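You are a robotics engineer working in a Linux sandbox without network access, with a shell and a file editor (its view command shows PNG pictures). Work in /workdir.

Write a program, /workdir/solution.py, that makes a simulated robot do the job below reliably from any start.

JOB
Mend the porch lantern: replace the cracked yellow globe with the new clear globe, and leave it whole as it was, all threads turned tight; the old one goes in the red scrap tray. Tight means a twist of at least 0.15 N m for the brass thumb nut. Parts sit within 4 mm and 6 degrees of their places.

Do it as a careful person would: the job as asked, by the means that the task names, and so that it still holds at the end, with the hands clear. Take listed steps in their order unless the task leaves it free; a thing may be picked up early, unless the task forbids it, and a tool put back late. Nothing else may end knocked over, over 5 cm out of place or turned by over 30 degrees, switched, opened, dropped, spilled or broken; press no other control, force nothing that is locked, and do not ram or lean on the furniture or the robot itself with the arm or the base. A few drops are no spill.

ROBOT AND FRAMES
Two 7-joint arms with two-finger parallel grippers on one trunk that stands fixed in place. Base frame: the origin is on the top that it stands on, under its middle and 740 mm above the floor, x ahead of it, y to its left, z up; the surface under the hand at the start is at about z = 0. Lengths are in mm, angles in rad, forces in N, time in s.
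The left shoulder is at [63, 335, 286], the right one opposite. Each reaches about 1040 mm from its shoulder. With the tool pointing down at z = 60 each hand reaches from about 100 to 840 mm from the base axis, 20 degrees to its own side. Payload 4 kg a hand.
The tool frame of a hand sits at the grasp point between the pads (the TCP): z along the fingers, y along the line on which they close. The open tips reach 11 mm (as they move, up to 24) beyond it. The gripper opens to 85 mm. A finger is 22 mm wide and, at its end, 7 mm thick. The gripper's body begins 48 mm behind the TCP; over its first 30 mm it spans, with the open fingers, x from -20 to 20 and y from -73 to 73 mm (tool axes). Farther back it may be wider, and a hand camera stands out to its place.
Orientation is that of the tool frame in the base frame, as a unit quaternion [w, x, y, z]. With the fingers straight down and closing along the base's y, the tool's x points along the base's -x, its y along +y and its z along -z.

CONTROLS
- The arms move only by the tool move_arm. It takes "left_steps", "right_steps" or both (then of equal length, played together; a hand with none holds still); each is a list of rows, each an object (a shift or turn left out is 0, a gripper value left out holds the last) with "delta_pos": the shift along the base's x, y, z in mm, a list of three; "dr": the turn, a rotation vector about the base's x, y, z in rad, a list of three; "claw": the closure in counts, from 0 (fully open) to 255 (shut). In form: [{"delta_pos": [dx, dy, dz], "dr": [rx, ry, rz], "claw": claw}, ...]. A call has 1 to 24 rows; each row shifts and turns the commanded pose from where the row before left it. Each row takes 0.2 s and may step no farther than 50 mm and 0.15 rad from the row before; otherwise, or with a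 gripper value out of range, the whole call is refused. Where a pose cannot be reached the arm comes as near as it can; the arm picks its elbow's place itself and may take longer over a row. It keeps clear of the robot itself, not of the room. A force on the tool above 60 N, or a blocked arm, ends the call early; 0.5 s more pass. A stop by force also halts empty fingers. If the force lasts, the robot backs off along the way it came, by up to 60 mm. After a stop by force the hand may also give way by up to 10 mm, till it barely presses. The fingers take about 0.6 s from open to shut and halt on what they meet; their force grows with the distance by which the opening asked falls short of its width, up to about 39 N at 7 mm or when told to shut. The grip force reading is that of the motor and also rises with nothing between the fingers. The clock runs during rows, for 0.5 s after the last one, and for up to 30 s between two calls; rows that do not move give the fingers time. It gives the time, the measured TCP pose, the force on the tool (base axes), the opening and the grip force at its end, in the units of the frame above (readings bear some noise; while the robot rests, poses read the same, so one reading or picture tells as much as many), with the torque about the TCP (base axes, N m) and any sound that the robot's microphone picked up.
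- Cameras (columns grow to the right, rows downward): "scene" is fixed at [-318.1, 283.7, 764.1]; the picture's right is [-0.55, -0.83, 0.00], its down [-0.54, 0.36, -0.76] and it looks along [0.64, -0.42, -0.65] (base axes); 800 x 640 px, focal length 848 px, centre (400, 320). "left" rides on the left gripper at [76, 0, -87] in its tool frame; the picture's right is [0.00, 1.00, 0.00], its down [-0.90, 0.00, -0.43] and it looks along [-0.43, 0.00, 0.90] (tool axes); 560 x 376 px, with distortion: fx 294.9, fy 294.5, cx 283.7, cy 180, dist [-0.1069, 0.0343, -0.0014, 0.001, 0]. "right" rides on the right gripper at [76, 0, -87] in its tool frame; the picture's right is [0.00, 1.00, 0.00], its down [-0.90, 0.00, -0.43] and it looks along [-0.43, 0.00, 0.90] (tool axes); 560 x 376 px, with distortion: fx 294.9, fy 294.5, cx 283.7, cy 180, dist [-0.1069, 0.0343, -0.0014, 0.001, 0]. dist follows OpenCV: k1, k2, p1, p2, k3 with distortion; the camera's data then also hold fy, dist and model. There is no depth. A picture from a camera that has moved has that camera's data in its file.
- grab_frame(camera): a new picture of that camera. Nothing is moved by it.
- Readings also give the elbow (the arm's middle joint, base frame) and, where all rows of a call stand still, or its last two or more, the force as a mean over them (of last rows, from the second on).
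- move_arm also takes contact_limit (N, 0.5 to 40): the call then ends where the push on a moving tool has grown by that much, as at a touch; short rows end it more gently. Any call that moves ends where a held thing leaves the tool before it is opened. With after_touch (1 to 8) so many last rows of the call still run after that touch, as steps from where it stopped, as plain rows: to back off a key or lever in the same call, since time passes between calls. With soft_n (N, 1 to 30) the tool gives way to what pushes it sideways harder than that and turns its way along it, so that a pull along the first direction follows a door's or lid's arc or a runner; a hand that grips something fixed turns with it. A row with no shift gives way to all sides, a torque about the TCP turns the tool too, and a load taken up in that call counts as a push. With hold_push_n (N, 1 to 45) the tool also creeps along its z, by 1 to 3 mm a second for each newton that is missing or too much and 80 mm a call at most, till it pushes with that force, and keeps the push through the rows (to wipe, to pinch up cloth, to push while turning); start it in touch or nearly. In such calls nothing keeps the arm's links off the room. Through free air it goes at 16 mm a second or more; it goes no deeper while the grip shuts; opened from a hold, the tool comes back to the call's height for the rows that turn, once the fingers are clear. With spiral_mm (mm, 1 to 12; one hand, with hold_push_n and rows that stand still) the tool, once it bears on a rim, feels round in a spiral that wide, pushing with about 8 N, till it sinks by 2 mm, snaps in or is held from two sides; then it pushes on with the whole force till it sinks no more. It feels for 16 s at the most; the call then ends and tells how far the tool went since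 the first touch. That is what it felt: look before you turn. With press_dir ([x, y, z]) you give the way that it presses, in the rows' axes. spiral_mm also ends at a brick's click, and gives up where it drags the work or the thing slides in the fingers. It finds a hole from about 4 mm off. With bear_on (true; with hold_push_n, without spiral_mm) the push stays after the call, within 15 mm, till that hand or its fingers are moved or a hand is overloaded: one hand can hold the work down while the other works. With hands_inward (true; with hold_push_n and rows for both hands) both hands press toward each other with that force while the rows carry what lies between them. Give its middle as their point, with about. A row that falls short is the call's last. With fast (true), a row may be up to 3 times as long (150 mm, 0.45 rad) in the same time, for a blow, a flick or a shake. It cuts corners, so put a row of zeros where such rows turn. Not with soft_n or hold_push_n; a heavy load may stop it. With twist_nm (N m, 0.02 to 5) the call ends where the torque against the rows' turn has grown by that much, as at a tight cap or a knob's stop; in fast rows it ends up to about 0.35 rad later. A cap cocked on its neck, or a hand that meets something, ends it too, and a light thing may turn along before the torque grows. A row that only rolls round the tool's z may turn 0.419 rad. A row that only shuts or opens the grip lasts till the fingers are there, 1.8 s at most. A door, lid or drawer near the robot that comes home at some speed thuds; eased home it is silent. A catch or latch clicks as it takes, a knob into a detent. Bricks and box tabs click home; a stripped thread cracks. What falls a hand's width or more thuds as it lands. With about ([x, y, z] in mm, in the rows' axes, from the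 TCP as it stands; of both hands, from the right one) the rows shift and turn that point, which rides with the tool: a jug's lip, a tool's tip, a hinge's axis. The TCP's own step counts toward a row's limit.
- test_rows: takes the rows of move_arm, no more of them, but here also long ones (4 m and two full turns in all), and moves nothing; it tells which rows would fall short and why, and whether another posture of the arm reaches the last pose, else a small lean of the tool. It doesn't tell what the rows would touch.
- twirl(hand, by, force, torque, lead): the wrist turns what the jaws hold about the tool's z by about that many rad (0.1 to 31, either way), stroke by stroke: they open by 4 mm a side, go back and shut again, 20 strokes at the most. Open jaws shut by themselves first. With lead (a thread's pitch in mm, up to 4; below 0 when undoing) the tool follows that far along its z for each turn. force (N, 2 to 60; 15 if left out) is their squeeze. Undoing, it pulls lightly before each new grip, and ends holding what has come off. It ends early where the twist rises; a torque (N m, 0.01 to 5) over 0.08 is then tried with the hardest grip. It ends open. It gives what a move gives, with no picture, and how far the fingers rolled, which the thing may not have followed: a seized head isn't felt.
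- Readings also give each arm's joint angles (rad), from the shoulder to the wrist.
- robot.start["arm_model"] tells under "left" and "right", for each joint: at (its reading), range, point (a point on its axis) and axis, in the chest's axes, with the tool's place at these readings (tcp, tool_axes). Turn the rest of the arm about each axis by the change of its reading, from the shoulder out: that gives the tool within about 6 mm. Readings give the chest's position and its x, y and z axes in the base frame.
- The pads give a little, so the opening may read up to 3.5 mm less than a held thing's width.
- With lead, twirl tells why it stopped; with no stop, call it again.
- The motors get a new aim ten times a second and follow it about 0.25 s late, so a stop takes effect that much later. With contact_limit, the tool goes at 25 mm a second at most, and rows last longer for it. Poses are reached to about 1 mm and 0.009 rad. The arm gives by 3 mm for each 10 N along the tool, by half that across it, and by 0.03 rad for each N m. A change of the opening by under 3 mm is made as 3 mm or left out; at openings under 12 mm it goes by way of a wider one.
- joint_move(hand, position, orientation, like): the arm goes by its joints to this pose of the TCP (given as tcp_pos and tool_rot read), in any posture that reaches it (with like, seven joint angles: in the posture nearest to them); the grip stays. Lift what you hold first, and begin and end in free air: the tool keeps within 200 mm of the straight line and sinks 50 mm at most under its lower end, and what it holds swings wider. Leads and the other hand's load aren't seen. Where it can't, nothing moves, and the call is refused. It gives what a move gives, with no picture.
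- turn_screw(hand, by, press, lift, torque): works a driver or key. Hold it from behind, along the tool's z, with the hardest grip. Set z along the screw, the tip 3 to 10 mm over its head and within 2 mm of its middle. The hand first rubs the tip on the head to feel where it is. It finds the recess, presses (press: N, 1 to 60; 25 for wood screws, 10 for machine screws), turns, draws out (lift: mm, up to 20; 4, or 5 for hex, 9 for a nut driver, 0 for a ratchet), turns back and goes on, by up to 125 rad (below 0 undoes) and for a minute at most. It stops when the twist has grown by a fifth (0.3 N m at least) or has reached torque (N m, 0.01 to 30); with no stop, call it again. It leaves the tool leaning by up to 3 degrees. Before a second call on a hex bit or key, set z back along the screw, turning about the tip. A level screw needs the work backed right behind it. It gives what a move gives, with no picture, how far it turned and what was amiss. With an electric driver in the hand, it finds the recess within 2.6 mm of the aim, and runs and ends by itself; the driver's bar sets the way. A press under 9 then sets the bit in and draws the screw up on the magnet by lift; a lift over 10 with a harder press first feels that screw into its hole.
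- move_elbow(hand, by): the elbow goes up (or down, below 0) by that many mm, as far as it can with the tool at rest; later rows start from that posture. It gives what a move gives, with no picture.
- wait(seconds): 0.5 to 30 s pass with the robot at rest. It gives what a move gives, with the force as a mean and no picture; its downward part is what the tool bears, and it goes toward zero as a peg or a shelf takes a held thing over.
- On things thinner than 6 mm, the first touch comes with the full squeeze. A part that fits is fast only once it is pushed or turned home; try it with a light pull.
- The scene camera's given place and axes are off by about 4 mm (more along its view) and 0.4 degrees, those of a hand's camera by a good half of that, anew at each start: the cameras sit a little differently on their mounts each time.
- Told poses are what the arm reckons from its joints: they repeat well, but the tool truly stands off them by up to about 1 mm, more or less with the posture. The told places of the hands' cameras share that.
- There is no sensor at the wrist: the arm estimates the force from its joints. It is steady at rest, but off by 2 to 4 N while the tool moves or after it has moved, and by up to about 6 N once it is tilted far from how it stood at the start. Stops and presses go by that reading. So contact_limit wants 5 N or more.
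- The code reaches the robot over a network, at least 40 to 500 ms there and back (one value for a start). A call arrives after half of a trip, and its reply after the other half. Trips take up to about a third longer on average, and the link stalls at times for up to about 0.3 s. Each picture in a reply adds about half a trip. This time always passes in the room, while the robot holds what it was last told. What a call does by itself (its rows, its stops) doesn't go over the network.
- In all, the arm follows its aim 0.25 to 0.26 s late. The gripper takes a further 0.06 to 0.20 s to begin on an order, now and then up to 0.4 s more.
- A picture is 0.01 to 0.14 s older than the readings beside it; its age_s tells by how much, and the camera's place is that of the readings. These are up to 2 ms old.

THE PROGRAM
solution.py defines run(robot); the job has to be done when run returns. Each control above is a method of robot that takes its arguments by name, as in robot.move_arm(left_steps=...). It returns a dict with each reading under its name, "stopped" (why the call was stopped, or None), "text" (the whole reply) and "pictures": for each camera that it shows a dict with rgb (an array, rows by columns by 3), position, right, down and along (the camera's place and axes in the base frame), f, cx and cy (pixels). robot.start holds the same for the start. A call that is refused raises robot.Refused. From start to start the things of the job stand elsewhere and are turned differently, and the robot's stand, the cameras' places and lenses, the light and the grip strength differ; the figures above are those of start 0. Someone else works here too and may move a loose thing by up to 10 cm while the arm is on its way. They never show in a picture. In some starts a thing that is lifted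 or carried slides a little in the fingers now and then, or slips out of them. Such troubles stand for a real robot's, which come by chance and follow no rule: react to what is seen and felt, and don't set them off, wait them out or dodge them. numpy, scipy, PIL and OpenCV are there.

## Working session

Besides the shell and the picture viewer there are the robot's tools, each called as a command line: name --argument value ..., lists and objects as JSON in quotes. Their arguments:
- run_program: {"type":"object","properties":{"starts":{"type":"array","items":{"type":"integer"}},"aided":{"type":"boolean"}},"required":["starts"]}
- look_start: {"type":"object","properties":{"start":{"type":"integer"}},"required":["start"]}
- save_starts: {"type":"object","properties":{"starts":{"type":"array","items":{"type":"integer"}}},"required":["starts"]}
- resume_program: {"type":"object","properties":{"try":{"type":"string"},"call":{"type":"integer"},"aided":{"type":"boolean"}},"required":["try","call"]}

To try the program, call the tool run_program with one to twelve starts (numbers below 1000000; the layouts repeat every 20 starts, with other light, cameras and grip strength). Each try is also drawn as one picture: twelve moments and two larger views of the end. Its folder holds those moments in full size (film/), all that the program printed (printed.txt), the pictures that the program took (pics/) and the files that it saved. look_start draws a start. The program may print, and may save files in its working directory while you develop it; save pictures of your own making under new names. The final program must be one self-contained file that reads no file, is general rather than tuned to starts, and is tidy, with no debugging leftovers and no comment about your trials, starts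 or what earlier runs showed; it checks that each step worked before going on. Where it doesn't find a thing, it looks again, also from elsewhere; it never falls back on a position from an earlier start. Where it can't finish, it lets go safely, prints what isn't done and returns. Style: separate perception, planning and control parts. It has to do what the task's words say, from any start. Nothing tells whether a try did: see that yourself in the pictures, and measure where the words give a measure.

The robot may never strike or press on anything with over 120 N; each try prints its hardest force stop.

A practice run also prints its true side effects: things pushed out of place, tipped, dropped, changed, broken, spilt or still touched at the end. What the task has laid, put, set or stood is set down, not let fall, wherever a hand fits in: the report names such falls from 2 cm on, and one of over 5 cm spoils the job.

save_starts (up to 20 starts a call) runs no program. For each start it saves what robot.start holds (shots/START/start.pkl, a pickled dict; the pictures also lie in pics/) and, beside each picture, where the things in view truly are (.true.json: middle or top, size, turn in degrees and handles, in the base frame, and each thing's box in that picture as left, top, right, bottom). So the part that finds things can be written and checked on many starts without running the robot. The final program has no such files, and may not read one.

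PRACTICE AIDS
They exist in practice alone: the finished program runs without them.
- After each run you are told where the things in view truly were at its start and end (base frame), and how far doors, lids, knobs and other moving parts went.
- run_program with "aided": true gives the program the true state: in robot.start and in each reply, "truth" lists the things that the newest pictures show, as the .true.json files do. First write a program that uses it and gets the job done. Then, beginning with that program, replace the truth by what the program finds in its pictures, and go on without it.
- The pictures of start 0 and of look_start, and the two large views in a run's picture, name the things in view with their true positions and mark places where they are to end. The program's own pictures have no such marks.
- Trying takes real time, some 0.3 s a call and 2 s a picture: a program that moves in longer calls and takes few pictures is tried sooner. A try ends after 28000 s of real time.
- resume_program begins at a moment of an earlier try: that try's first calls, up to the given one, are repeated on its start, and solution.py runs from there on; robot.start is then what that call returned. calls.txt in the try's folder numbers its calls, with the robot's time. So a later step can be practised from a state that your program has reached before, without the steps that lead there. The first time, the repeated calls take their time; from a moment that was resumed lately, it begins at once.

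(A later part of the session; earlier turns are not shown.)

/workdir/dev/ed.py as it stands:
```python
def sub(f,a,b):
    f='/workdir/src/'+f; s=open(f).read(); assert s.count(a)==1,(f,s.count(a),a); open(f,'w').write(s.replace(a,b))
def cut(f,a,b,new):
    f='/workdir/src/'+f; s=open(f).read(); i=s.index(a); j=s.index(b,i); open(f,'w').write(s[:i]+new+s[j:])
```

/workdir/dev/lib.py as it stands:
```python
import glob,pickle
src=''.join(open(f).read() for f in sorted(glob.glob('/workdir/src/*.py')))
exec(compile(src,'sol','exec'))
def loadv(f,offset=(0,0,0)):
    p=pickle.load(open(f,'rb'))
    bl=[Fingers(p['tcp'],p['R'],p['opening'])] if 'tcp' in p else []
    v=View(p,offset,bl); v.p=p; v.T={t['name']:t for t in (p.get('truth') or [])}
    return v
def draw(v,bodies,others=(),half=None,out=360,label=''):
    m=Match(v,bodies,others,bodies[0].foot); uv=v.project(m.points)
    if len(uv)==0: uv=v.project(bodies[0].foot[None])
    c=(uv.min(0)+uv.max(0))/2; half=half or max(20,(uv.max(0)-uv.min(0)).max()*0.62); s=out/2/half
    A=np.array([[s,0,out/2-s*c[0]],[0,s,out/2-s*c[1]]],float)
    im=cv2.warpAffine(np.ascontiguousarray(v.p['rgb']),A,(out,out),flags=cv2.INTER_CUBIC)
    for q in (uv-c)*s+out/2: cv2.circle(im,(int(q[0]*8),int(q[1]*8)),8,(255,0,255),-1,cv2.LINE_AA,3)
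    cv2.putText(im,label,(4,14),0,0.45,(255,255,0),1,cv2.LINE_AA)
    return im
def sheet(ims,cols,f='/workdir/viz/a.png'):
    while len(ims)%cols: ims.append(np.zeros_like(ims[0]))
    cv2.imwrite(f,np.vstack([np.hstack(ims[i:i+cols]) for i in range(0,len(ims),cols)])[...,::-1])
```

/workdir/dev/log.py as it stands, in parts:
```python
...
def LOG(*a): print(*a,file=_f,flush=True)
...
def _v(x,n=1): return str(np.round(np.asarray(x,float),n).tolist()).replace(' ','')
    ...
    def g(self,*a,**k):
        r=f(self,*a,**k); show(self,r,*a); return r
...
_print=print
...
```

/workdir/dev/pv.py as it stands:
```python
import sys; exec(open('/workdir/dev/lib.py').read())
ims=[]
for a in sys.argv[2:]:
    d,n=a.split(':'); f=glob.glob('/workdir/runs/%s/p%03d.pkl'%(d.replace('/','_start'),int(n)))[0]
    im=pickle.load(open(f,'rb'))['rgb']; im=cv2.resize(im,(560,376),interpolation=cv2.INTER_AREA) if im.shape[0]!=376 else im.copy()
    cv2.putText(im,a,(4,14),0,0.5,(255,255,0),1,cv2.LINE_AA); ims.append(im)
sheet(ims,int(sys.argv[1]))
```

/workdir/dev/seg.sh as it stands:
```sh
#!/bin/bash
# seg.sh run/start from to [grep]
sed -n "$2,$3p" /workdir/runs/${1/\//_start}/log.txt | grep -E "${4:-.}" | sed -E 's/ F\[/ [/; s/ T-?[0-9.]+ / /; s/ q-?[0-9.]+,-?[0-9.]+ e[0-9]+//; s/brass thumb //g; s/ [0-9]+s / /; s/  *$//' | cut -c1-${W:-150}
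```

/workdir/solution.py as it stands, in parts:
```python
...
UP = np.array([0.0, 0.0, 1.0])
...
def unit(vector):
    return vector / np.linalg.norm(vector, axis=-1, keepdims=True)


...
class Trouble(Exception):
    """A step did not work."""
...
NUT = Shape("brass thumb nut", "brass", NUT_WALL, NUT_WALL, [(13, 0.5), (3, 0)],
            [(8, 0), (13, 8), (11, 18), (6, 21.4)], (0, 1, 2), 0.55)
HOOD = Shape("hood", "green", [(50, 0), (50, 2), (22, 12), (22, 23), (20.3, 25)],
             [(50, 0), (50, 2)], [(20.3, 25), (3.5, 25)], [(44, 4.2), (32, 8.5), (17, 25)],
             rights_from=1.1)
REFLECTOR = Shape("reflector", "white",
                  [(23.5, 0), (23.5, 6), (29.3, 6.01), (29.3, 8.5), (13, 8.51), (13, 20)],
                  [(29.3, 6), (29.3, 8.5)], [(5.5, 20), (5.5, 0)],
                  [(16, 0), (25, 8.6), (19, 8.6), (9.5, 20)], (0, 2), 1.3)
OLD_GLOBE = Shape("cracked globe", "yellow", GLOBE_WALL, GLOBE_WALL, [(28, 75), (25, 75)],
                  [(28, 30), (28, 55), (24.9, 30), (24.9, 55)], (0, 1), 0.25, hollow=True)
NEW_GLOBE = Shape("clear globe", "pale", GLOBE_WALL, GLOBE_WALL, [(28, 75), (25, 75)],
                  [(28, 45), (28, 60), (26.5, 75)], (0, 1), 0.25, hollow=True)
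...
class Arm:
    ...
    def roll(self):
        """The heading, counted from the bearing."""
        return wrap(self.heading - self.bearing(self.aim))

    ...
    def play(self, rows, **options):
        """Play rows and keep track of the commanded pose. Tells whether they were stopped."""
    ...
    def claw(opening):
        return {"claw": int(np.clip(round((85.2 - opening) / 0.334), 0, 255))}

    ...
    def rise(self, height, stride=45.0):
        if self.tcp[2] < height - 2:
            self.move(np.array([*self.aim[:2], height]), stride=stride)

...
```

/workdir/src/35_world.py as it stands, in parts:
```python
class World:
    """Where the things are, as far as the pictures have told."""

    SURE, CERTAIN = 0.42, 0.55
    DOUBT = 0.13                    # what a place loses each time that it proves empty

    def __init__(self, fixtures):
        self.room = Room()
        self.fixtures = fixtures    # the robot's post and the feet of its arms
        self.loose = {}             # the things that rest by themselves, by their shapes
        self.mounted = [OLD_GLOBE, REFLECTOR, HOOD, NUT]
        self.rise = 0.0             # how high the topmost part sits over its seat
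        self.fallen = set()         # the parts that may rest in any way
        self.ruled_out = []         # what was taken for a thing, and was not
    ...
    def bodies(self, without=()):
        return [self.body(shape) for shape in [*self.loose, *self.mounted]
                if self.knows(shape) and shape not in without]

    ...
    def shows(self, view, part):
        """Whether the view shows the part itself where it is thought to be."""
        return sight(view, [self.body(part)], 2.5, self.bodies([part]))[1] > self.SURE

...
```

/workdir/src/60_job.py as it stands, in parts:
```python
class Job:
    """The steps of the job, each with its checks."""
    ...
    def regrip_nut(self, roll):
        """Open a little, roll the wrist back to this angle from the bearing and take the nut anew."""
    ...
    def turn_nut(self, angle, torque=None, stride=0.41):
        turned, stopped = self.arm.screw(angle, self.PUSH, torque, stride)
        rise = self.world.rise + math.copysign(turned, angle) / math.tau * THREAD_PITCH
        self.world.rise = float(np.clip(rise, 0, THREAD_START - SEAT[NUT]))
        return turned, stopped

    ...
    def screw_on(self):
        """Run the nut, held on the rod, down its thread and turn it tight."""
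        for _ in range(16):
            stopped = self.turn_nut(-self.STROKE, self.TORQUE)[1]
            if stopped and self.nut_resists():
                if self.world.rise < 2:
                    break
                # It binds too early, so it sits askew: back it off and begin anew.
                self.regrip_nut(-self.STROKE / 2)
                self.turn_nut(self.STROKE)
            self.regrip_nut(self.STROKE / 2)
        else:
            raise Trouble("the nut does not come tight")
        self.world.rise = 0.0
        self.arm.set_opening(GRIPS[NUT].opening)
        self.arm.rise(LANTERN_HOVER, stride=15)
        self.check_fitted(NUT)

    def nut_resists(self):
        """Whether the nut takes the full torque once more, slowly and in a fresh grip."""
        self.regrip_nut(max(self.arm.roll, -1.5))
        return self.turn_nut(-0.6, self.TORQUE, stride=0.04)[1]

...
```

View /workdir/viz/a.png

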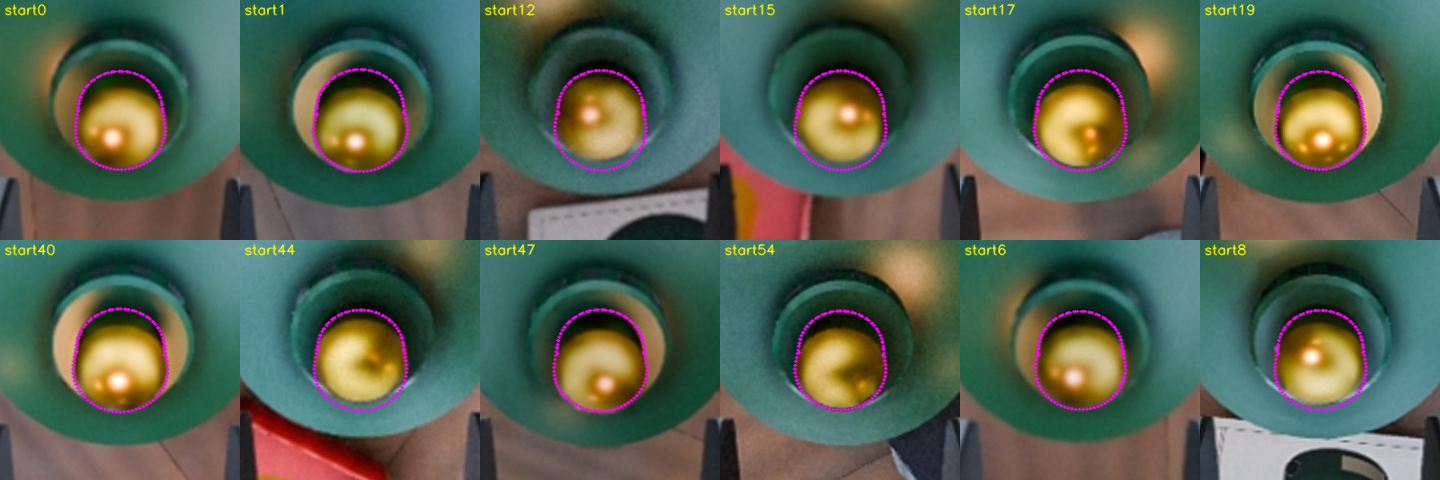

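```bash
cd /workdir && cat > /tmp/e.py <<'EOF'
exec(open('/workdir/dev/ed.py').read())
sub('35_world.py','''    SURE, CERTAIN = 0.42, 0.55
    DOUBT = 0.13                    # what a place loses each time that it proves empty
''','''    LIKELY, SURE, CERTAIN = 0.35, 0.42, 0.55
    DOUBT = 0.13                    # what a place loses each time that it proves empty
''')
sub('35_world.py','self.bodies([part]))[1] > self.SURE','self.bodies([part]))[1] > self.LIKELY')
sub('60_job.py','''            if stopped and self.nut_resists():
''','''            if stopped and all(self.nut_resists(roll) for roll in (1.0, -0.4)):
''')
cut('60_job.py','''    def nut_resists(self):''','''        return self.turn_nut(-0.6''','''    def nut_resists(self, roll):
        """Whether the nut takes the full torque once more, slowly and in a fresh grip at this roll."""
        self.regrip_nut(roll)
''')
EOF
python3 /tmp/e.py; python3 dev/chk.py | grep -v "unused local"
cat > dev/x3.py <<'EOF'
# the whole job with forced drops
_pick=Job.pick; _left={}
def pick(self,part):
    _pick(self,part); key=(part,part in self.fitted or NEW_GLOBE in self.fitted or part is NEW_GLOBE)
    if _left.get(key,0)>0:
        _left[key]-=1; A=self.arm; g=self.hold.grip; rng=_left['rng']
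        h=rng.uniform(40,250) if part is not NEW_GLOBE else rng.uniform(30,160)
        A.rise(h+g.height); mode=rng.choice(['up','up','side'])
        d=15*UP if mode=='up' else unit(np.array([300,A.shoulder[1]*0.3,A.aim[2]])+rng.normal(size=3)*[40,40,0]-A.aim)*14
        rows=[{'delta_pos':d.tolist()} for _ in range(4)]; rows[1].update(A.claw(g.width+6))
        LOG('DROP',part.name,'from',_v(A.tcp),mode); A.play(rows); raise Trouble('forced drop')
Job.pick=pick
_run=run
def run(robot):
    rng=np.random.default_rng(int(abs(robot.start['left_tcp_pos'][0])*10)); _left['rng']=rng
    keys=[(NUT,False),(HOOD,False),(REFLECTOR,False),(OLD_GLOBE,False),(NEW_GLOBE,True),(REFLECTOR,True),(HOOD,True),(NUT,True)]
    for k,p in zip(keys,(0.5,0.4,0.4,0.5,0.7,0.25,0.25,0.8)): _left[k]=int(rng.random()<p)
    try: _run(robot)
    except Exception: LOG(_tb.format_exc()); _print(_tb.format_exc()[-600:])
EOF
cat src/*.py dev/log.py dev/x3.py > solution.py; cp -r src src_v2; python3 -c "
import os;os.chdir('/tmp');exec(open('/workdir/solution.py').read())"
```

```text
1626 lines
```

run_program --starts '[61,62,63,64,67,69,70,73,74,76,77,79]' --aided true

```text
start 61: the program ran to its end; ended at 1579 s after 379 calls; force stops 0; side effects: none; picture: runs/013_start61/film.png
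truly, at the start (base frame, mm): lantern base middle [189.0, -52.0, 91.0], turned -74.0 degrees; clear globe middle [312.0, 24.0, 38.0], turned 178.0 degrees; lantern hood middle [188.0, -49.0, 161.0], turned -74.0 degrees; brass thumb nut middle [188.0, -49.0, 184.0], turned -74.0 degrees; cracked yellow globe middle [188.0, -49.0, 110.0], turned -74.0 degrees; scrap top [290.0, 155.0, 4.0], turned -90.0 degrees; lantern leaflet middle [564.0, 45.0, 133.0], turned -96.0 degrees; red scrap tray middle [290.0, 155.0, 15.0], turned -90.0 degrees
truly, at the end (base frame, mm): lantern base middle [189.0, -53.0, 91.0], turned -74.0 degrees; clear globe middle [312.0, 24.0, 38.0], turned 178.0 degrees; lantern reflector middle [187.0, -50.0, 151.0], turned -73.0 degrees; lantern hood middle [192.0, -40.0, 167.0], turned -69.0 degrees; brass thumb nut middle [307.0, -190.0, 11.0], turned -113.0 degrees; cracked yellow globe middle [187.0, -50.0, 110.0], turned -74.0 degrees; scrap top [290.0, 155.0, 4.0], turned -90.0 degrees
Trying again: forced drop.
Trying again: the lantern is nowhere to be seen.
Trying again: the lantern is nowhere to be seen.
Trying again: the lantern is nowhere to be seen.
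Trying again: the lantern is nowhere to be seen.
Trying again: the lantern is nowhere to be seen.
Trying again: the lantern is nowhere to be seen.
Trying again: the lantern is nowhere to be seen.
Trying again: the lantern is nowhere to be seen.
Trying again: the lantern is nowhere to be seen.
Trying again: the lantern is nowhere to be seen.
Trying again: the lantern is nowhere to be seen.
Trying again: the lantern is nowhere to be seen.
Stopped: the reflector could not be brought to its place. Not done: take off the reflector; put the cracked globe in the scrap tray; put on the clear globe; put the reflector back; put the hood back; screw the thumb nut tight.

start 62: the program ran to its end; ended at 1645 s after 588 calls; force stops 0; side effects: none; picture: runs/013_start62/film.png
truly, at the start (base frame, mm): lantern base middle [259.0, -42.0, 91.0], turned -116.0 degrees; clear globe middle [193.0, -197.0, 38.0], turned 62.0 degrees; lantern hood middle [260.0, -39.0, 161.0], turned -116.0 degrees; brass thumb nut middle [260.0, -39.0, 184.0], turned -116.0 degrees; cracked yellow globe middle [260.0, -39.0, 110.0], turned -116.0 degrees; scrap top [290.0, 155.0, 4.0], turned -90.0 degrees; red scrap tray middle [290.0, 155.0, 15.0], turned -90.0 degrees; lantern leaflet middle [592.0, 4.0, 133.0], turned -88.0 degrees
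truly, at the end (base frame, mm): lantern base middle [258.0, -40.0, 91.0], turned -118.0 degrees; clear globe middle [260.0, -38.0, 110.0], turned 74.0 degrees; lantern reflector middle [259.0, -38.0, 151.0], turned -57.0 degrees; lantern hood middle [322.0, 51.0, 18.0], turned 93.0 degrees; brass thumb nut middle [326.0, -15.0, 11.0], turned -69.0 degrees; cracked yellow globe middle [291.0, 157.0, 42.0], turned -148.0 degrees; scrap top [291.0, 157.0, 4.0], turned -90.0 degrees
Trying again: the left hand was stopped (stopped (left hand): the held thing left the tool; the commanded pose is now the measured one).
Trying again: the brass thumb nut is nowhere to be seen.
Trying again: forced drop.
Trying again: the hood is nowhere to be seen.
Trying again: the hood is nowhere to be seen.
Trying again: the hood is nowhere to be seen.
Trying again: the hood is nowhere to be seen.
Trying again: the hood is nowhere to be seen.
Trying again: the hood is nowhere to be seen.
Trying again: the hood is nowhere to be seen.
Trying again: the hood is nowhere to be seen.
Trying again: the hood is nowhere to be seen.
Trying again: the hood is nowhere to be seen.
Trying again: the hood is nowhere to be seen.
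Trying again: the hood is nowhere to be seen.
Stopped: the hood could not be brought to its place. Not done: put the hood back; screw the thumb nut tight.

start 63: the program ran to its end; ended at 1838 s after 732 calls; force stops 0; side effects: none; picture: runs/013_start63/film.png
truly, at the start (base frame, mm): lantern base middle [261.0, -42.0, 91.0], turned 94.0 degrees; clear globe middle [128.0, 125.0, 38.0], turned 21.0 degrees; lantern hood middle [261.0, -45.0, 161.0], turned 94.0 degrees; brass thumb nut middle [261.0, -45.0, 184.0], turned 94.0 degrees; scrap top [68.0, -140.0, 4.0], turned 97.0 degrees
truly, at the end (base frame, mm): lantern base middle [261.0, -43.0, 91.0], turned 95.0 degrees; clear globe middle [262.0, -45.0, 110.0], turned -47.0 degrees; lantern hood middle [262.0, -46.0, 161.0], turned 77.0 degrees; brass thumb nut middle [309.0, 84.0, 11.0], turned -126.0 degrees; cracked yellow globe middle [67.0, -137.0, 42.0], turned 82.0 degrees; scrap top [68.0, -140.0, 4.0], turned 97.0 degrees
Trying again: forced drop.
Trying again: forced drop.
Trying again: forced drop.
Trying again: forced drop.
Trying again: the right hand was stopped (stopped in row 3 (right hand): the held thing left the tool; the commanded pose is now the measured one).
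Trying again: the brass thumb nut does not stay where it is seen.
Trying again: the brass thumb nut does not stay where it is seen.
Trying again: the brass thumb nut does not stay where it is seen.
Trying again: the brass thumb nut does not stay where it is seen.
Trying again: the brass thumb nut does not stay where it is seen.
Trying again: the brass thumb nut does not stay where it is seen.
Trying again: the brass thumb nut does not stay where it is seen.
Trying again: the brass thumb nut does not stay where it is seen.
Trying again: the brass thumb nut does not stay where it is seen.
Trying again: the brass thumb nut does not stay where it is seen.
Trying again: the brass thumb nut does not stay where it is seen.
Stopped: the brass thumb nut could not be brought to its place. Not done: screw the thumb nut tight.

start 64: the program ran to its end; ended at 971 s after 376 calls; force stops 0; side effects: none; picture: runs/013_start64/film.png
truly, at the start (base frame, mm): lantern base middle [289.0, -114.0, 91.0], turned -124.0 degrees; clear globe middle [32.0, -92.0, 38.0], turned 1.0 degrees; lantern hood middle [291.0, -111.0, 161.0], turned -124.0 degrees; brass thumb nut middle [291.0, -111.0, 184.0], turned -124.0 degrees; cracked yellow globe middle [291.0, -111.0, 110.0], turned -124.0 degrees; scrap top [240.0, 105.0, 4.0], turned -90.0 degrees; lantern leaflet middle [563.0, -28.0, 133.0], turned -91.0 degrees
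truly, at the end (base frame, mm): lantern base middle [290.0, -116.0, 91.0], turned -121.0 degrees; clear globe middle [291.0, -114.0, 110.0], turned -56.0 degrees; lantern hood middle [291.0, -114.0, 160.0], turned 10.0 degrees; brass thumb nut middle [291.0, -114.0, 184.0], turned -177.0 degrees; cracked yellow globe middle [240.0, 102.0, 42.0], turned -99.0 degrees; scrap top [240.0, 105.0, 4.0], turned -90.0 degrees
Trying again: the right hand was stopped (stopped in row 8 (right hand): the held thing left the tool; the commanded pose is now the measured one).
Trying again: forced drop.
Trying again: forced drop.
Trying again: forced drop.
The lantern is mended.

start 67: the program ran to its end; ended at 1030 s after 439 calls; force stops 0; side effects: none; picture: runs/013_start67/film.png
truly, at the start (base frame, mm): lantern base middle [341.0, -177.0, 91.0], turned -102.0 degrees; clear globe middle [215.0, -245.0, 38.0], turned 61.0 degrees; lantern hood middle [342.0, -174.0, 161.0], turned -102.0 degrees; brass thumb nut middle [342.0, -174.0, 184.0], turned -102.0 degrees; cracked yellow globe middle [342.0, -174.0, 110.0], turned -102.0 degrees; scrap top [290.0, 55.0, 4.0], turned -90.0 degrees; lantern leaflet middle [563.0, -107.0, 133.0], turned -93.0 degrees
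truly, at the end (base frame, mm): lantern base middle [341.0, -177.0, 91.0], turned -99.0 degrees; clear globe middle [341.0, -173.0, 110.0], turned 125.0 degrees; lantern hood middle [341.0, -173.0, 160.0], turned 41.0 degrees; brass thumb nut middle [341.0, -174.0, 184.0], turned 74.0 degrees; cracked yellow globe middle [288.0, 51.0, 42.0], turned 160.0 degrees; scrap top [290.0, 55.0, 4.0], turned -90.0 degrees
Trying again: forced drop.
Trying again: forced drop.
Trying again: the fingers did not close on the clear globe.
Trying again: the right hand was stopped (stopped (right hand): the held thing left the tool; the commanded pose is now the measured one).
Trying again: forced drop.
The lantern is mended.

start 69: the program ran to its end; ended at 911 s after 380 calls; force stops 0; side effects: none; picture: runs/013_start69/film.png
truly, at the start (base frame, mm): lantern base middle [174.0, -66.0, 91.0], turned -98.0 degrees; clear globe middle [136.0, -197.0, 38.0], turned -179.0 degrees; lantern hood middle [175.0, -63.0, 161.0], turned -98.0 degrees; brass thumb nut middle [175.0, -63.0, 184.0], turned -98.0 degrees; cracked yellow globe middle [175.0, -63.0, 110.0], turned -98.0 degrees; scrap top [240.0, 105.0, 4.0], turned -90.0 degrees; lantern leaflet middle [491.0, -60.0, 133.0], turned -83.0 degrees; red scrap tray middle [240.0, 105.0, 15.0], turned -90.0 degrees
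truly, at the end (base frame, mm): lantern base middle [173.0, -67.0, 91.0], turned -98.0 degrees; clear globe middle [174.0, -65.0, 110.0], turned -170.0 degrees; lantern hood middle [174.0, -64.0, 160.0], turned -126.0 degrees; brass thumb nut middle [174.0, -64.0, 184.0], turned -158.0 degrees; cracked yellow globe middle [240.0, 104.0, 42.0], turned 81.0 degrees; scrap top [240.0, 105.0, 4.0], turned -90.0 degrees
Trying again: forced drop.
Trying again: forced drop.
The lantern is mended.

start 70: the program ran to its end; ended at 904 s after 394 calls; force stops 0; side effects: none; picture: runs/013_start70/film.png
truly, at the start (base frame, mm): lantern base middle [270.0, -26.0, 91.0], turned -69.0 degrees; clear globe middle [136.0, -93.0, 38.0], turned -130.0 degrees; lantern hood middle [268.0, -23.0, 161.0], turned -69.0 degrees; brass thumb nut middle [268.0, -23.0, 184.0], turned -69.0 degrees; cracked yellow globe middle [268.0, -23.0, 110.0], turned -69.0 degrees; scrap top [290.0, 155.0, 4.0], turned -90.0 degrees; lantern leaflet middle [568.0, -16.0, 133.0], turned -83.0 degrees; red scrap tray middle [290.0, 155.0, 15.0], turned -90.0 degrees
truly, at the end (base frame, mm): lantern base middle [271.0, -26.0, 91.0], turned -69.0 degrees; clear globe middle [271.0, -24.0, 110.0], turned 179.0 degrees; lantern hood middle [269.0, -24.0, 160.0], turned -82.0 degrees; brass thumb nut middle [270.0, -24.0, 184.0], turned 172.0 degrees; cracked yellow globe middle [290.0, 155.0, 42.0], turned -81.0 degrees; scrap top [290.0, 155.0, 4.0], turned -90.0 degrees
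Trying again: forced drop.
Trying again: forced drop.
Trying again: forced drop.
Trying again: forced drop.
Trying again: forced drop.
The lantern is mended.

start 73: the program ran to its end; ended at 1629 s after 661 calls; force stops 0; side effects: lt plate on the floor; picture: runs/013_start73/film.png
truly, at the start (base frame, mm): lantern base middle [184.0, -35.0, 91.0], turned -48.0 degrees; clear globe middle [348.0, -81.0, 38.0], turned -133.0 degrees; lantern hood middle [182.0, -33.0, 161.0], turned -48.0 degrees; brass thumb nut middle [182.0, -33.0, 184.0], turned -48.0 degrees; cracked yellow globe middle [182.0, -33.0, 110.0], turned -48.0 degrees; scrap top [290.0, 205.0, 4.0], turned -90.0 degrees; lantern leaflet middle [547.0, -78.0, 133.0], turned -88.0 degrees; red scrap tray middle [290.0, 205.0, 15.0], turned -90.0 degrees
truly, at the end (base frame, mm): lantern base middle [184.0, -36.0, 91.0], turned -48.0 degrees; clear globe middle [181.0, -34.0, 110.0], turned -92.0 degrees; lantern hood middle [341.0, 387.0, 13.0], turned 36.0 degrees; brass thumb nut middle [222.0, -214.0, 11.0], turned -179.0 degrees; cracked yellow globe middle [292.0, 205.0, 42.0], turned 13.0 degrees; scrap top [290.0, 205.0, 4.0], turned -90.0 degrees
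Trying again: forced drop.
Trying again: the reflector is nowhere to be seen.
Trying again: the reflector is nowhere to be seen.
Trying again: the reflector is nowhere to be seen.
Trying again: the reflector is nowhere to be seen.
Trying again: the reflector is nowhere to be seen.
Trying again: the reflector is nowhere to be seen.
Trying again: the reflector is nowhere to be seen.
Trying again: the reflector is nowhere to be seen.
Trying again: the reflector is nowhere to be seen.
Trying again: forced drop.
Trying again: the reflector is nowhere to be seen.
Trying again: the fingers did not close on the reflector.
Trying again: the fingers did not close on the reflector.
Trying again: the left hand has no room there.
Trying again: no hand gets at the reflector.
Trying again: the fingers did not close on the reflector.
Trying again: the fingers did not close on the reflector.
Trying again: the reflector is nowhere to be seen.
Trying again: the fingers did not close on the reflector.
Trying again: the fingers did not close on the reflector.
Trying again: the reflector is nowhere to be seen.
Trying again: the fingers did not close on the reflector.
Stopped: the reflector could not be brought to its place. Not done: put the reflector back; put the hood back; screw the thumb nut tight.

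start 74: the program ran to its end; ended at 1036 s after 446 calls; force stops 0; side effects: none; picture: runs/013_start74/film.png
truly, at the start (base frame, mm): lantern base middle [143.0, -5.0, 91.0], turned -87.0 degrees; clear globe middle [319.0, -53.0, 38.0], turned 82.0 degrees; lantern hood middle [142.0, -2.0, 161.0], turned -87.0 degrees; brass thumb nut middle [142.0, -2.0, 184.0], turned -87.0 degrees; scrap top [190.0, 205.0, 4.0], turned -90.0 degrees; lantern leaflet middle [484.0, 94.0, 133.0], turned -86.0 degrees; red scrap tray middle [190.0, 205.0, 15.0], turned -90.0 degrees
truly, at the end (base frame, mm): lantern base middle [143.0, -5.0, 91.0], turned -86.0 degrees; clear globe middle [143.0, -1.0, 110.0], turned 67.0 degrees; lantern hood middle [143.0, -1.0, 160.0], turned -74.0 degrees; brass thumb nut middle [143.0, -2.0, 184.0], turned -157.0 degrees; cracked yellow globe middle [191.0, 204.0, 42.0], turned -55.0 degrees; scrap top [190.0, 205.0, 4.0], turned -90.0 degrees
Trying again: forced drop.
Trying again: forced drop.
Trying again: forced drop.
Trying again: forced drop.
Trying again: forced drop.
Trying again: forced drop.
Trying again: the left hand was stopped (stopped in row 5 (left hand): the held thing left the tool; the commanded pose is now the measured one).
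The lantern is mended.

start 76: the program ran to its end; ended at 967 s after 432 calls; force stops 0; side effects: none; picture: runs/013_start76/film.png
truly, at the start (base frame, mm): lantern base middle [188.0, -128.0, 91.0], turned -87.0 degrees; clear globe middle [182.0, -267.0, 38.0], turned -169.0 degrees; lantern hood middle [188.0, -125.0, 161.0], turned -87.0 degrees; brass thumb nut middle [188.0, -125.0, 184.0], turned -87.0 degrees; cracked yellow globe middle [188.0, -125.0, 110.0], turned -87.0 degrees; scrap top [190.0, 55.0, 4.0], turned -90.0 degrees; lantern leaflet middle [441.0, -17.0, 133.0], turned -76.0 degrees
truly, at the end (base frame, mm): lantern base middle [188.0, -128.0, 91.0], turned -86.0 degrees; clear globe middle [187.0, -124.0, 110.0], turned -98.0 degrees; lantern hood middle [187.0, -124.0, 160.0], turned -168.0 degrees; brass thumb nut middle [187.0, -125.0, 184.0], turned 60.0 degrees; cracked yellow globe middle [189.0, 56.0, 42.0], turned 37.0 degrees; scrap top [190.0, 55.0, 4.0], turned -90.0 degrees
Trying again: the left hand was stopped (stopped in row 5 (left hand): the held thing left the tool; the commanded pose is now the measured one).
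Trying again: forced drop.
Trying again: forced drop.
Trying again: forced drop.
Trying again: the left hand was stopped (stopped in row 4 (left hand): the held thing left the tool; the commanded pose is now the measured one).
Trying again: forced drop.
Trying again: the nut has slid in the fingers.
The lantern is mended.

start 77: the program ran to its end; ended at 536 s after 289 calls; force stops 0; side effects: none; picture: runs/013_start77/film.png
truly, at the start (base frame, mm): lantern base middle [234.0, 26.0, 91.0], turned -101.0 degrees; clear globe middle [88.0, -193.0, 38.0], turned -59.0 degrees; lantern hood middle [235.0, 29.0, 161.0], turned -101.0 degrees; brass thumb nut middle [235.0, 29.0, 184.0], turned -101.0 degrees; cracked yellow globe middle [235.0, 29.0, 110.0], turned -101.0 degrees; scrap top [240.0, 205.0, 4.0], turned -90.0 degrees; lantern leaflet middle [422.0, 177.0, 133.0], turned -89.0 degrees; red scrap tray middle [240.0, 205.0, 15.0], turned -90.0 degrees
truly, at the end (base frame, mm): lantern base middle [234.0, 26.0, 91.0], turned -101.0 degrees; clear globe middle [113.0, -241.0, 38.0], turned -60.0 degrees; lantern reflector middle [333.0, -391.0, 10.0], turned -177.0 degrees; lantern hood middle [333.0, -251.0, 13.0], turned -147.0 degrees; brass thumb nut middle [293.0, -150.0, 11.0], turned 109.0 degrees; cracked yellow globe middle [239.0, 201.0, 42.0], turned 64.0 degrees; scrap top [240.0, 205.0, 4.0], turned -90.0 degrees
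Trying again: forced drop.
Trying again: forced drop.
Trying again: the left hand did not get to [  59. -250.  355.].
Trying again: the left hand did not get to [  63. -242.  355.].
Trying again: the left hand did not get to [  63. -242.  355.].
Trying again: the left hand did not get to [  63. -242.  355.].
Trying again: the left hand did not get to [  63. -242.  355.].
Trying again: the left hand did not get to [  63. -242.  355.].
Trying again: the left hand did not get to [  63. -242.  355.].
Trying again: the left hand did not get to [  63. -242.  355.].
Trying again: the left hand did not get to [  63. -242.  355.].
Trying again: the left hand did not get to [  63. -242.  355.].
Trying again: the left hand did not get to [  63. -242.  355.].
Trying again: the left hand did not get to [  63. -242.  355.].
Stopped: the clear globe could not be brought to its place. Not done: put on the clear globe; put the reflector back; put the hood back; screw the thumb nut tight.

start 79: the program ran to its end; ended at 976 s after 544 calls; force stops 0; side effects: none; picture: runs/013_start79/film.png
truly, at the start (base frame, mm): lantern base middle [154.0, -14.0, 91.0], turned -100.0 degrees; clear globe middle [323.0, -86.0, 38.0], turned 60.0 degrees; lantern hood middle [155.0, -11.0, 161.0], turned -100.0 degrees; brass thumb nut middle [155.0, -11.0, 184.0], turned -100.0 degrees; scrap top [290.0, 155.0, 4.0], turned -90.0 degrees; red scrap tray middle [290.0, 155.0, 15.0], turned -90.0 degrees; lantern leaflet middle [500.0, -129.0, 133.0], turned -88.0 degrees
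truly, at the end (base frame, mm): lantern base middle [154.0, -15.0, 91.0], turned -100.0 degrees; clear globe middle [154.0, -12.0, 110.0], turned -178.0 degrees; lantern reflector middle [154.0, -12.0, 151.0], turned -9.0 degrees; lantern hood middle [177.0, -185.0, 13.0], turned 39.0 degrees; brass thumb nut middle [347.0, 63.0, 13.0], turned 79.0 degrees; cracked yellow globe middle [291.0, 155.0, 42.0], turned 8.0 degrees; scrap top [290.0, 155.0, 4.0], turned -90.0 degrees
Trying again: forced drop.
Trying again: forced drop.
Trying again: forced drop.
Trying again: forced drop.
Trying again: the left hand did not get to [-320. -321.  235.].
Stopped: the hood could not be brought to its place. Not done: put the hood back; screw the thumb nut tight.
```

```bash
cd /workdir; S(){ dev/seg.sh 013/$1 1 9999 | grep -v STANCE | awk -v p="$2" -v b=$3 -v a=$4 '$0~p&&!c{c=NR} {l[NR]=$0} END{for(i=c-b;i<c+a;i++) print l[i]}' | cut -c1-${W:-135}; }; echo 61; S 61 DROP 0 50; echo; echo 62; S 62 "DROP hood" 0 26
```

```text
61
DROP hood from [186.8,-49.8,235.0] side
#71 lm [212.8,0.5,235.1] h-0.75 [0,3,1] o50.0/0
!! Trying again: forced drop.
#72 lm [212.7,0.2,235.1] h-0.75 [0,3,1] o64.0/0
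#73 lm [212.5,0.4,274.9] h-0.75 [0,3,-2] o64.0/0
#75 lm [213.2,-0.0,355.7] h-0.75 [2,2,-2] o64.0/0
#76 lj [187.3,-50.6,354.7] h-1.25 [1,3,-1] o64.0/0
#77 lm [187.2,-49.5,265.1] h-1.25 [0,3,0] o64.0/0
#78 Pl hood[192,-40,167]/-69/31
  ONROD hood False 0.0 0.43
#80 lm [187.3,-49.9,354.9] h-1.25 [-0,1,-1] o64.0/0
#81 lj [279.8,469.7,476.0] h1.25 [0,1,-1] o64.0/0
#82 Ps
#83 Pl
#84 Pr refl[187,-50,151]/-73/0
  search hood [('[511.0,-79.0]', 0, 0.39), ('[161.0,130.0]', 0, 0.27), ('[160.0,-216.0]', 0, 0.22)]
#85 rj [330.0,-149.6,354.6] h-0.22 [-0,-2,-0] o85.0/0
#86 Pr
#87 rj [330.5,-150.0,354.9] h1.39 [-0,-0,-0] o85.0/0
#88 Pr
  search hood [('[505.0,-62.0]', 0, 0.5), ('[102.0,21.0]', 0, 0.46), ('[45.0,-22.0]', 0, 0.28)]
== DONE hood None real 1408
#89 rj [186.6,-49.4,355.1] h1.58 [1,-1,0] o85.0/0
#90 Pr
  see lantern [186.1,-48.6,0.0] 0.21
  search lantern [('[101.0,-211.0]', 0, 0.22)]
#91 rj [279.4,-470.5,475.8] h-1.25 [-0,-0,-1] o85.0/0
#92 Ps
#93 Pl
#94 Pr
  search lantern [('[190.0,-52.0]', 0, 0.36), ('[515.0,-143.0]', 0, 0.31), ('[464.0,109.0]', 0, 0.29)]
#95 rj [329.4,-149.9,354.4] h-0.21 [-1,-2,0] o85.0/0
#96 Pr
#97 rj [329.8,-150.2,355.0] h1.39 [-0,-1,-1] o85.0/0
#98 Pr
  search lantern [('[190.0,-50.0]', 0, 0.25), ('[75.0,-215.0]', 0, 0.2), ('[55.0,-75.0]', 0, 0.2)]
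#99 rj [279.7,-470.1,475.9] h-1.25 [-1,0,-1] o85.0/0
#100 lj [330.0,149.2,354.5] h-1.39 [1,3,-0] o64.0/0
#101 Pl
#102 lj [329.9,149.5,355.0] h0.21 [1,3,-0] o64.0/0
#103 Pl
  search lantern [('[133.0,265.0]', 0, 0.2), ('[174.0,-164.0]', 0, 0.18), ('[615.0,242.0]', 0, 0.14)]
#104 lj [279.7,469.9,475.5] h1.25 [1,1,0] o64.0/0
#105 rj [330.7,-399.9,354.8] h-1.05 [-1,-2,0] o85.0/0
#106 Pr
#107 rj [330.0,-399.7,354.7] h0.54 [-1,-2,0] o85.0/0
#108 Pr
  search lantern [('[197.0,-60.0]', 0, 0.44), ('[163.0,-375.0]', 0, 0.17), ('[72.0,-454.0]', 0, 0.16)]
#109 rj [279.9,-470.0,475.5] h-1.25 [-0,0,-1] o85.0/0
#110 lj [330.6,399.8,354.7] h-0.55 [1,3,-1] o64.0/0

62
DROP hood from [258.3,-37.5,235.1] side
#100 lm [270.3,17.3,234.9] h-0.32 [2,-1,-2] o49.6/0
!! Trying again: forced drop.
#101 lm [270.4,16.9,235.0] h-0.32 [1,-0,-2] o64.8/0
#102 lm [270.0,17.3,275.7] h-0.32 [1,1,-3] o64.8/0
#104 lm [270.0,17.1,354.7] h-0.32 [2,-0,-2] o64.8/0
#105 lj [258.3,-37.5,354.9] h-1.08 [3,1,-1] o64.8/0
#106 lm [258.1,-37.2,264.8] h-1.08 [3,1,0] o64.8/0
#107 Pl hood[322,51,18]/93/165 old[259,-37,110]/-116/0 tray[291,157,15]/-90/0 refl[259,-37,151]/-112/0
  ONROD hood False 0.0 0.53
#109 lm [257.9,-37.7,354.7] h-1.08 [2,0,-2] o64.8/0
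#110 lj [279.7,469.6,475.6] h1.25 [3,-0,-0] o64.8/0
#111 Ps
#112 Pl
#113 Pr
  search hood [('[327.0,44.0]', 0, 0.49), ('[-237.0,-70.0]', 0, 0.25), ('[388.0,-284.0]', 0, 0.13)]
== DONE hood None real 2671
#114 lj [258.6,-38.2,354.5] h-0.58 [2,2,-2] o64.8/0
#115 Pl
  see lantern [260.3,-37.3,0.0] 0.73
#116 lj [260.5,-37.5,355.1] h-0.32 [2,2,0] o64.8/0
#118 lm [260.5,-37.2,250.2] h-0.32 [2,1,-1] o45.6/0
#119 Pl
  see lantern [259.2,-36.8,0.0] 0.75
#120 lm [258.7,-36.5,213.9] h-0.32 [3,1,1] o45.6/0
#121 lm [259.3,-36.5,173.2] h-0.32 [2,1,-0] o45.6/0 co=6.0
```

```bash
cd /workdir && S(){ dev/seg.sh 013/$1 1 9999 | awk -v p="$2" -v b=$3 -v a=$4 '$0~p&&!c{c=NR} {l[NR]=$0} END{for(i=c-b;i<c+a;i++) print l[i]}' | cut -c1-${W:-135}; }; echo 63; S 63 "does not stay" 22 1; echo; echo 77; S 77 "did not get" 48 1; echo; echo 79;  dev/seg.sh 013/79 1 9999 "DROP|!!|DONE|search" | tail -32 | cut -c1-130
```

```text
63
#340 Pr
  see nut [307.9,80.0,-0.5] 0.89
  STANCE [307.9,80.0,27.5] h3.53 l0.00 c1.1
#342 rm [308.2,80.4,91.3] h-2.76 [-1,-1,-1] o46.5/0
#343 Pr
  see nut [308.3,79.9,11.0] 0.72 Q2 y0.00
#345 rm [308.0,80.4,356.1] h-2.76 [-2,1,-1] o46.5/0
#346 Pr
  see nut [308.0,80.1,11.0] 0.87 Q2 y0.00
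#347 rj [305.7,92.4,354.7] h1.78 t20 [0,-1,0] o46.5/0
  STANCE [305.4,92.6,28.4] h1.78 l-0.50 c1.4
#349 rm [305.6,91.9,93.7] h1.77 t27 [-0,1,-0] o46.5/0
#350 Pr
  see nut [309.5,76.2,-0.5] 0.68
#352 rm [305.2,92.7,354.3] h1.78 t20 [1,-0,0] o46.5/0
#353 rj [309.8,76.9,354.6] h-2.76 [-0,-0,-3] o46.5/0
#354 Pr
  see nut [307.9,80.2,-0.5] 0.89
  STANCE [307.9,80.2,27.5] h3.53 l0.00 c1.1
#356 rm [308.4,80.3,90.7] h-2.76 [0,1,-2] o46.5/0
#357 Pr
  see nut [308.1,79.9,11.0] 0.71 Q2 y0.00
!! Trying again: the nut does not stay where it is seen.

77
  STANCE [239.5,205.9,74.6] h1.75 l-0.00 c20.9
#160 rm [239.1,206.3,194.6] h1.74 [-3,0,-1] o55.6/20
#161 Pr old[239,205,161]/64/0
  see scrap tray [239.5,201.8,0.0] 0.74
#162 Pr old[239,206,161]/64/0
  FOLLOW False [0.0,-0.0,70.6] tilt -0 [0.77, 0.77]
#163 rm [239.3,202.7,120.3] h1.74 [-1,0,-1] o55.6/21
#164 rm [239.1,202.1,74.4] h1.74 [-2,2,0] o55.6/21 co=6.0 r6 TOUCH
#165 rm [239.1,202.2,74.3] h1.74 [-2,2,0] o75.6/0
#166 rm [239.3,202.0,86.9] h1.74 [-2,1,-0] o75.6/0
#167 rm [239.2,201.5,140.4] h1.74 [-2,-0,1] o75.6/0
#168 Pr old[239,201,42]/64/0
  see cracked globe [239.2,201.4,4.0] 0.71
== DONE cracked globe scrap tray real 2419
#170 rm [239.6,201.4,355.2] h1.74 [-2,-0,-0] o75.6/0
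#171 rj [279.5,-469.8,475.8] h-1.25 [-2,2,0] o75.6/0
#172 lj [234.0,30.7,355.2] h-0.60 [1,-2,0] o85.3/0
#173 Pl
  see lantern [235.9,31.4,0.0] 0.75
  STANCE [235.9,31.4,250.0] h-0.60 l0.00 c0.0
#175 lm [235.4,31.3,249.7] h-0.60 [0,-1,1] o60.5/0
#176 Pl
  see lantern [235.4,30.9,0.0] 0.76
#177 Pl
#178 lj [235.8,31.3,249.5] h2.55 [1,-2,1] o60.5/0
#179 Pl
  CAL [234.7,29.3,0.0] [1.6,-0.8,2.0]
#181 lm [235.3,31.4,355.6] h2.54 [2,-2,-0] o60.5/0
#182 lj [92.7,-187.2,354.7] h0.99 [2,-1,-1] o60.5/0
#183 Pl
  see clear globe [87.2,-192.2,0.0] 0.81
#184 lj [87.1,-192.1,355.1] h1.23 [1,-2,0] o60.5/0
  STANCE [87.2,-192.2,70.0] h1.23 l0.00 c7.9
#186 lm [87.1,-192.4,134.5] h1.23 [0,-2,1] o76.4/0
#187 Pl new[113,-241,38]/-60/0
  see clear globe [69.0,-206.5,0.0] 0.14
  search clear globe [('[42.0,-308.0]', 0, 0.49), ('[-64.0,-172.0]', 0, 0.17)]
#189 lm [86.9,-191.6,355.5] h1.23 [2,-1,-0] o76.4/0
#190 joint_move was refused: it found no way there; nothing moved {'position': '[42.72,-277.64,355.0]', 'like': '[1.6,0.82,0.0,0.46,0.0
#191 lm [87.0,-192.4,355.0] h1.23 [1,-1,0] o76.4/0 by=300 left hand out of reach, approached as far as the arm can: row 1
#192 lm [87.0,-192.4,355.1] h1.23 [1,-1,0] o76.4/0
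#193 joint_move was refused: it found no way there; nothing moved {'position': '[42.72,-277.64,355.0]', 'like': '[1.6,0.82,0.0,0.46,0.0
#194 lm [87.0,-192.4,355.1] h1.23 [1,-1,0] o76.4/0 by=300 left hand out of reach, approached as far as the arm can: row 1
#195 lm [74.3,-220.8,354.8] h-0.38 [2,-0,1] o76.4/0
#196 joint_move was refused: it found no way there; nothing moved {'position': '[42.72,-277.64,355.0]', 'like': '[1.6,0.82,0.0,0.46,0.0
#197 lm [74.3,-220.7,355.0] h-0.38 [2,-0,0] o76.4/0 by=300 left hand out of reach, approached as far as the arm can: row 1
#198 lm [72.9,-223.2,354.8] h-0.52 [1,-1,0] o76.4/0  left hand out of reach, approached as far as the arm can: row 2 (row 2: the arm wo
#199 lm [72.8,-223.3,355.3] h-0.53 [1,-1,0] o76.4/0  left hand out of reach, approached as far as the arm can: row 1 (row 1: the arm wo
!! Trying again: the left hand did not get to [  59. -250.  355.].

79
  search lantern [('[157.0,-14.0]', 0, 0.66), ('[105.0,-132.0]', 0, 0.22), ('[436.0,-225.0]', 0, 0.21)]
  search scrap tray [('[290.0,150.0]', 0, 0.77)]
  search clear globe [('[327.0,-88.0]', 0, 0.81), ('[78.0,-337.0]', 0, 0.56), ('[473.0,-310.0]', 0, 0.39)]
DROP nut from [154.8,-11.6,227.6] side
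!! Trying again: forced drop.
  search nut [('[337.0,35.0]', 0, 0.67), ('[281.0,138.0]', 0, 0.24), ('[450.0,-284.0]', 0, 0.23)]
== DONE nut None real 1308
== DONE hood None real 1644
DROP reflector from [153.6,-12.5,270.7] up
!! Trying again: forced drop.
== DONE reflector None real 2037
DROP cracked globe from [154.7,-12.2,270.3] side
!! Trying again: forced drop.
== DONE cracked globe scrap tray real 2390
DROP clear globe from [323.0,-86.4,126.5] side
!! Trying again: forced drop.
  search clear globe [('[286.0,-27.0]', 1, 0.84), ('[78.0,-334.0]', 1, 0.64), ('[425.0,39.0]', 1, 0.57)]
== DONE clear globe lantern real 3326
== DONE reflector lantern real 3482
  search lantern [('[4.0,-106.0]', 0, 0.6), ('[-12.0,47.0]', 0, 0.19), ('[113.0,-180.0]', 0, 0.14)]
  search lantern [('[-138.0,-207.0]', 0, 0.67), ('[47.0,-264.0]', 0, 0.23), ('[-38.0,-270.0]', 0, 0.18)]
  search lantern [('[-284.0,-304.0]', 0, 0.65), ('[-112.0,-289.0]', 0, 0.3), ('[-263.0,-154.0]', 0, 0.18)]
!! Trying again: the left hand did not get to [-320. -321.  235.].
!! Stopped: the hood could not be brought to its place. Not done: put the hood back; screw the thumb nut tight.
```

```bash
cd /workdir && S(){ dev/seg.sh 013/$1 1 9999 | grep -v STANCE| awk -v p="$2" -v b=$3 -v a=$4 '$0~p&&!c{c=NR} {l[NR]=$0} END{for(i=c-b;i<c+a;i++) print l[i]}' | cut -c1-${W:-135}; }; S 79 "DONE reflector lantern" 0 62; python3 dev/pv.py 3 013/61:78 013/61:90 013/62:107 013/63:343 013/63:350 013/77:187
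```

```text
== DONE reflector lantern real 3482
#281 lm [154.8,-11.8,354.6] h0.45 [0,-0,-2] o45.5/0
#282 lj [193.8,-192.7,354.5] h-1.32 [0,-0,-1] o45.5/0
#283 Pl
  see hood [193.7,-193.2,0.0] 0.65
#285 lm [194.5,-193.9,99.5] h-1.32 [0,-0,-0] o63.7/0
#286 Pl
  see hood [194.1,-192.5,0.0] 0.73
#287 lm [193.8,-192.9,57.0] h-1.32 [0,0,-2] o63.7/0
#288 lm [193.7,-192.5,35.1] h-1.32 [1,-0,-0] o63.7/0 co=6.0
#289 lm [193.7,-192.6,35.4] h-1.32 [1,-0,0] o43.9/32
  HOLD [-0.1,-0.0,35.4] lean 0.00
#290 lm [193.7,-192.7,65.6] h-1.32 [0,-0,-1] o43.9/32
#292 lm [194.3,-192.7,355.4] h-1.32 [0,0,-1] o43.9/31
#293 lj [154.1,-11.9,354.7] h0.45 [0,-0,-2] o43.9/32
#295 lm [117.1,-29.8,235.1] h0.45 [0,0,-2] o43.9/32
#296 Pl hood[117,-30,212]/-1/0
  FOLLOW False [-0.1,-0.0,35.4] tilt 0 [0.75, 0.7]
  see lantern [154.2,-11.9,0.0] 0.51
  search lantern [('[4.0,-106.0]', 0, 0.6), ('[-12.0,47.0]', 0, 0.19), ('[113.0,-180.0]', 0, 0.14)]
#297 lm [-30.8,-123.1,235.3] h0.45 [-0,-0,-1] o43.9/32
#298 Pl hood[-31,-123,212]/0/0
  FOLLOW False [-0.1,-0.0,35.4] tilt 0 [0.62, 0.69]
  see lantern [-3.6,-98.1,0.0] 0.04
  search lantern [('[-138.0,-207.0]', 0, 0.67), ('[47.0,-264.0]', 0, 0.23), ('[-38.0,-270.0]', 0, 0.18)]
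#299 lm [-174.6,-223.8,235.5] h0.45 [-0,1,-1] o43.9/32
#300 Pl hood[-174,-224,212]/0/0
  FOLLOW False [-0.1,-0.0,35.4] tilt 0 [0.37, 0.67]
  see lantern [-140.9,-209.8,0.0] 0.16
  search lantern [('[-284.0,-304.0]', 0, 0.65), ('[-112.0,-289.0]', 0, 0.3), ('[-263.0,-154.0]', 0, 0.18)]
#301 lm [-229.5,-260.4,235.2] h0.45 [0,1,-1] o43.9/32  left hand out of reach, approached as far as the arm can: row 2 (row 2: the arm 
#302 lm [-229.3,-260.4,235.3] h0.45 [0,1,-1] o43.9/32  left hand out of reach, approached as far as the arm can: row 1 (row 1: the arm 
!! Trying again: the left hand did not get to [-320. -321.  235.].
#304 lm [-207.3,-215.3,354.6] h0.45 [-0,1,-3] o43.9/32
#305 joint_move was refused: it found no way there; nothing moved {'position': '[175.88,-183.61,355.0]', 'like': '[1.35,0.53,0.0,0.99,0
#306 lm [-208.0,-215.1,355.2] h0.45 [-0,0,-3] o43.9/32 by=300 left hand out of reach, approached as far as the arm can: row 1
#307 lm [-208.0,-215.1,355.2] h0.45 [-1,0,-3] o43.9/32
#308 joint_move was refused: it found no way there; nothing moved {'position': '[175.88,-183.61,355.0]', 'like': '[1.35,0.53,0.0,0.99,0
#309 lm [-208.0,-215.1,355.2] h0.45 [-1,0,-2] o43.9/31 by=300 left hand out of reach, approached as far as the arm can: row 1
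#310 lm [-71.1,-235.3,355.1] h0.69 [-0,-0,-1] o43.9/32
#311 lj [176.3,-183.1,355.6] h1.15 [-1,0,-1] o43.9/32
#313 Pl hood[177,-184,332]/40/0
  FOLLOW False [-0.1,-0.0,35.4] tilt 0 [0.68, 0.69]
#314 lm [176.4,-183.2,60.7] h1.15 [0,-0,-2] o43.9/32
#315 lm [176.2,-184.0,35.5] h1.15 [0,1,-1] o43.9/32 co=6.0 r4 TOUCH
#316 lm [176.2,-184.0,35.5] h1.15 [0,1,-1] o63.9/0
#317 lm [176.3,-183.8,47.7] h1.15 [0,1,-1] o63.9/0
#318 lm [176.4,-183.9,99.7] h1.15 [0,-0,-1] o63.9/0
#319 Pl hood[177,-184,13]/40/0
  see hood [176.1,-184.2,0.0] 0.74
#321 lm [175.3,-182.8,354.9] h1.15 [0,0,-2] o63.9/0
#322 lj [175.9,-183.9,354.7] h-1.35 [0,0,-0] o63.9/0
#323 Pl
  see hood [176.1,-185.0,0.0] 0.66
#325 lm [176.0,-184.7,100.4] h-1.35 [-0,-1,-0] o63.9/0
#326 Pl
  see hood [175.9,-184.1,0.0] 0.72
#327 lm [175.8,-184.3,57.7] h-1.35 [-0,0,-1] o63.9/0
#328 lm [175.8,-183.9,35.1] h-1.35 [-0,0,-1] o63.9/0 co=6.0
#329 lm [175.9,-184.0,35.1] h-1.35 [-0,0,-1] o43.9/32
  HOLD [0.2,0.0,35.1] lean -0.00
#330 lm [175.9,-183.6,64.9] h-1.35 [-0,0,-0] o43.9/32
```

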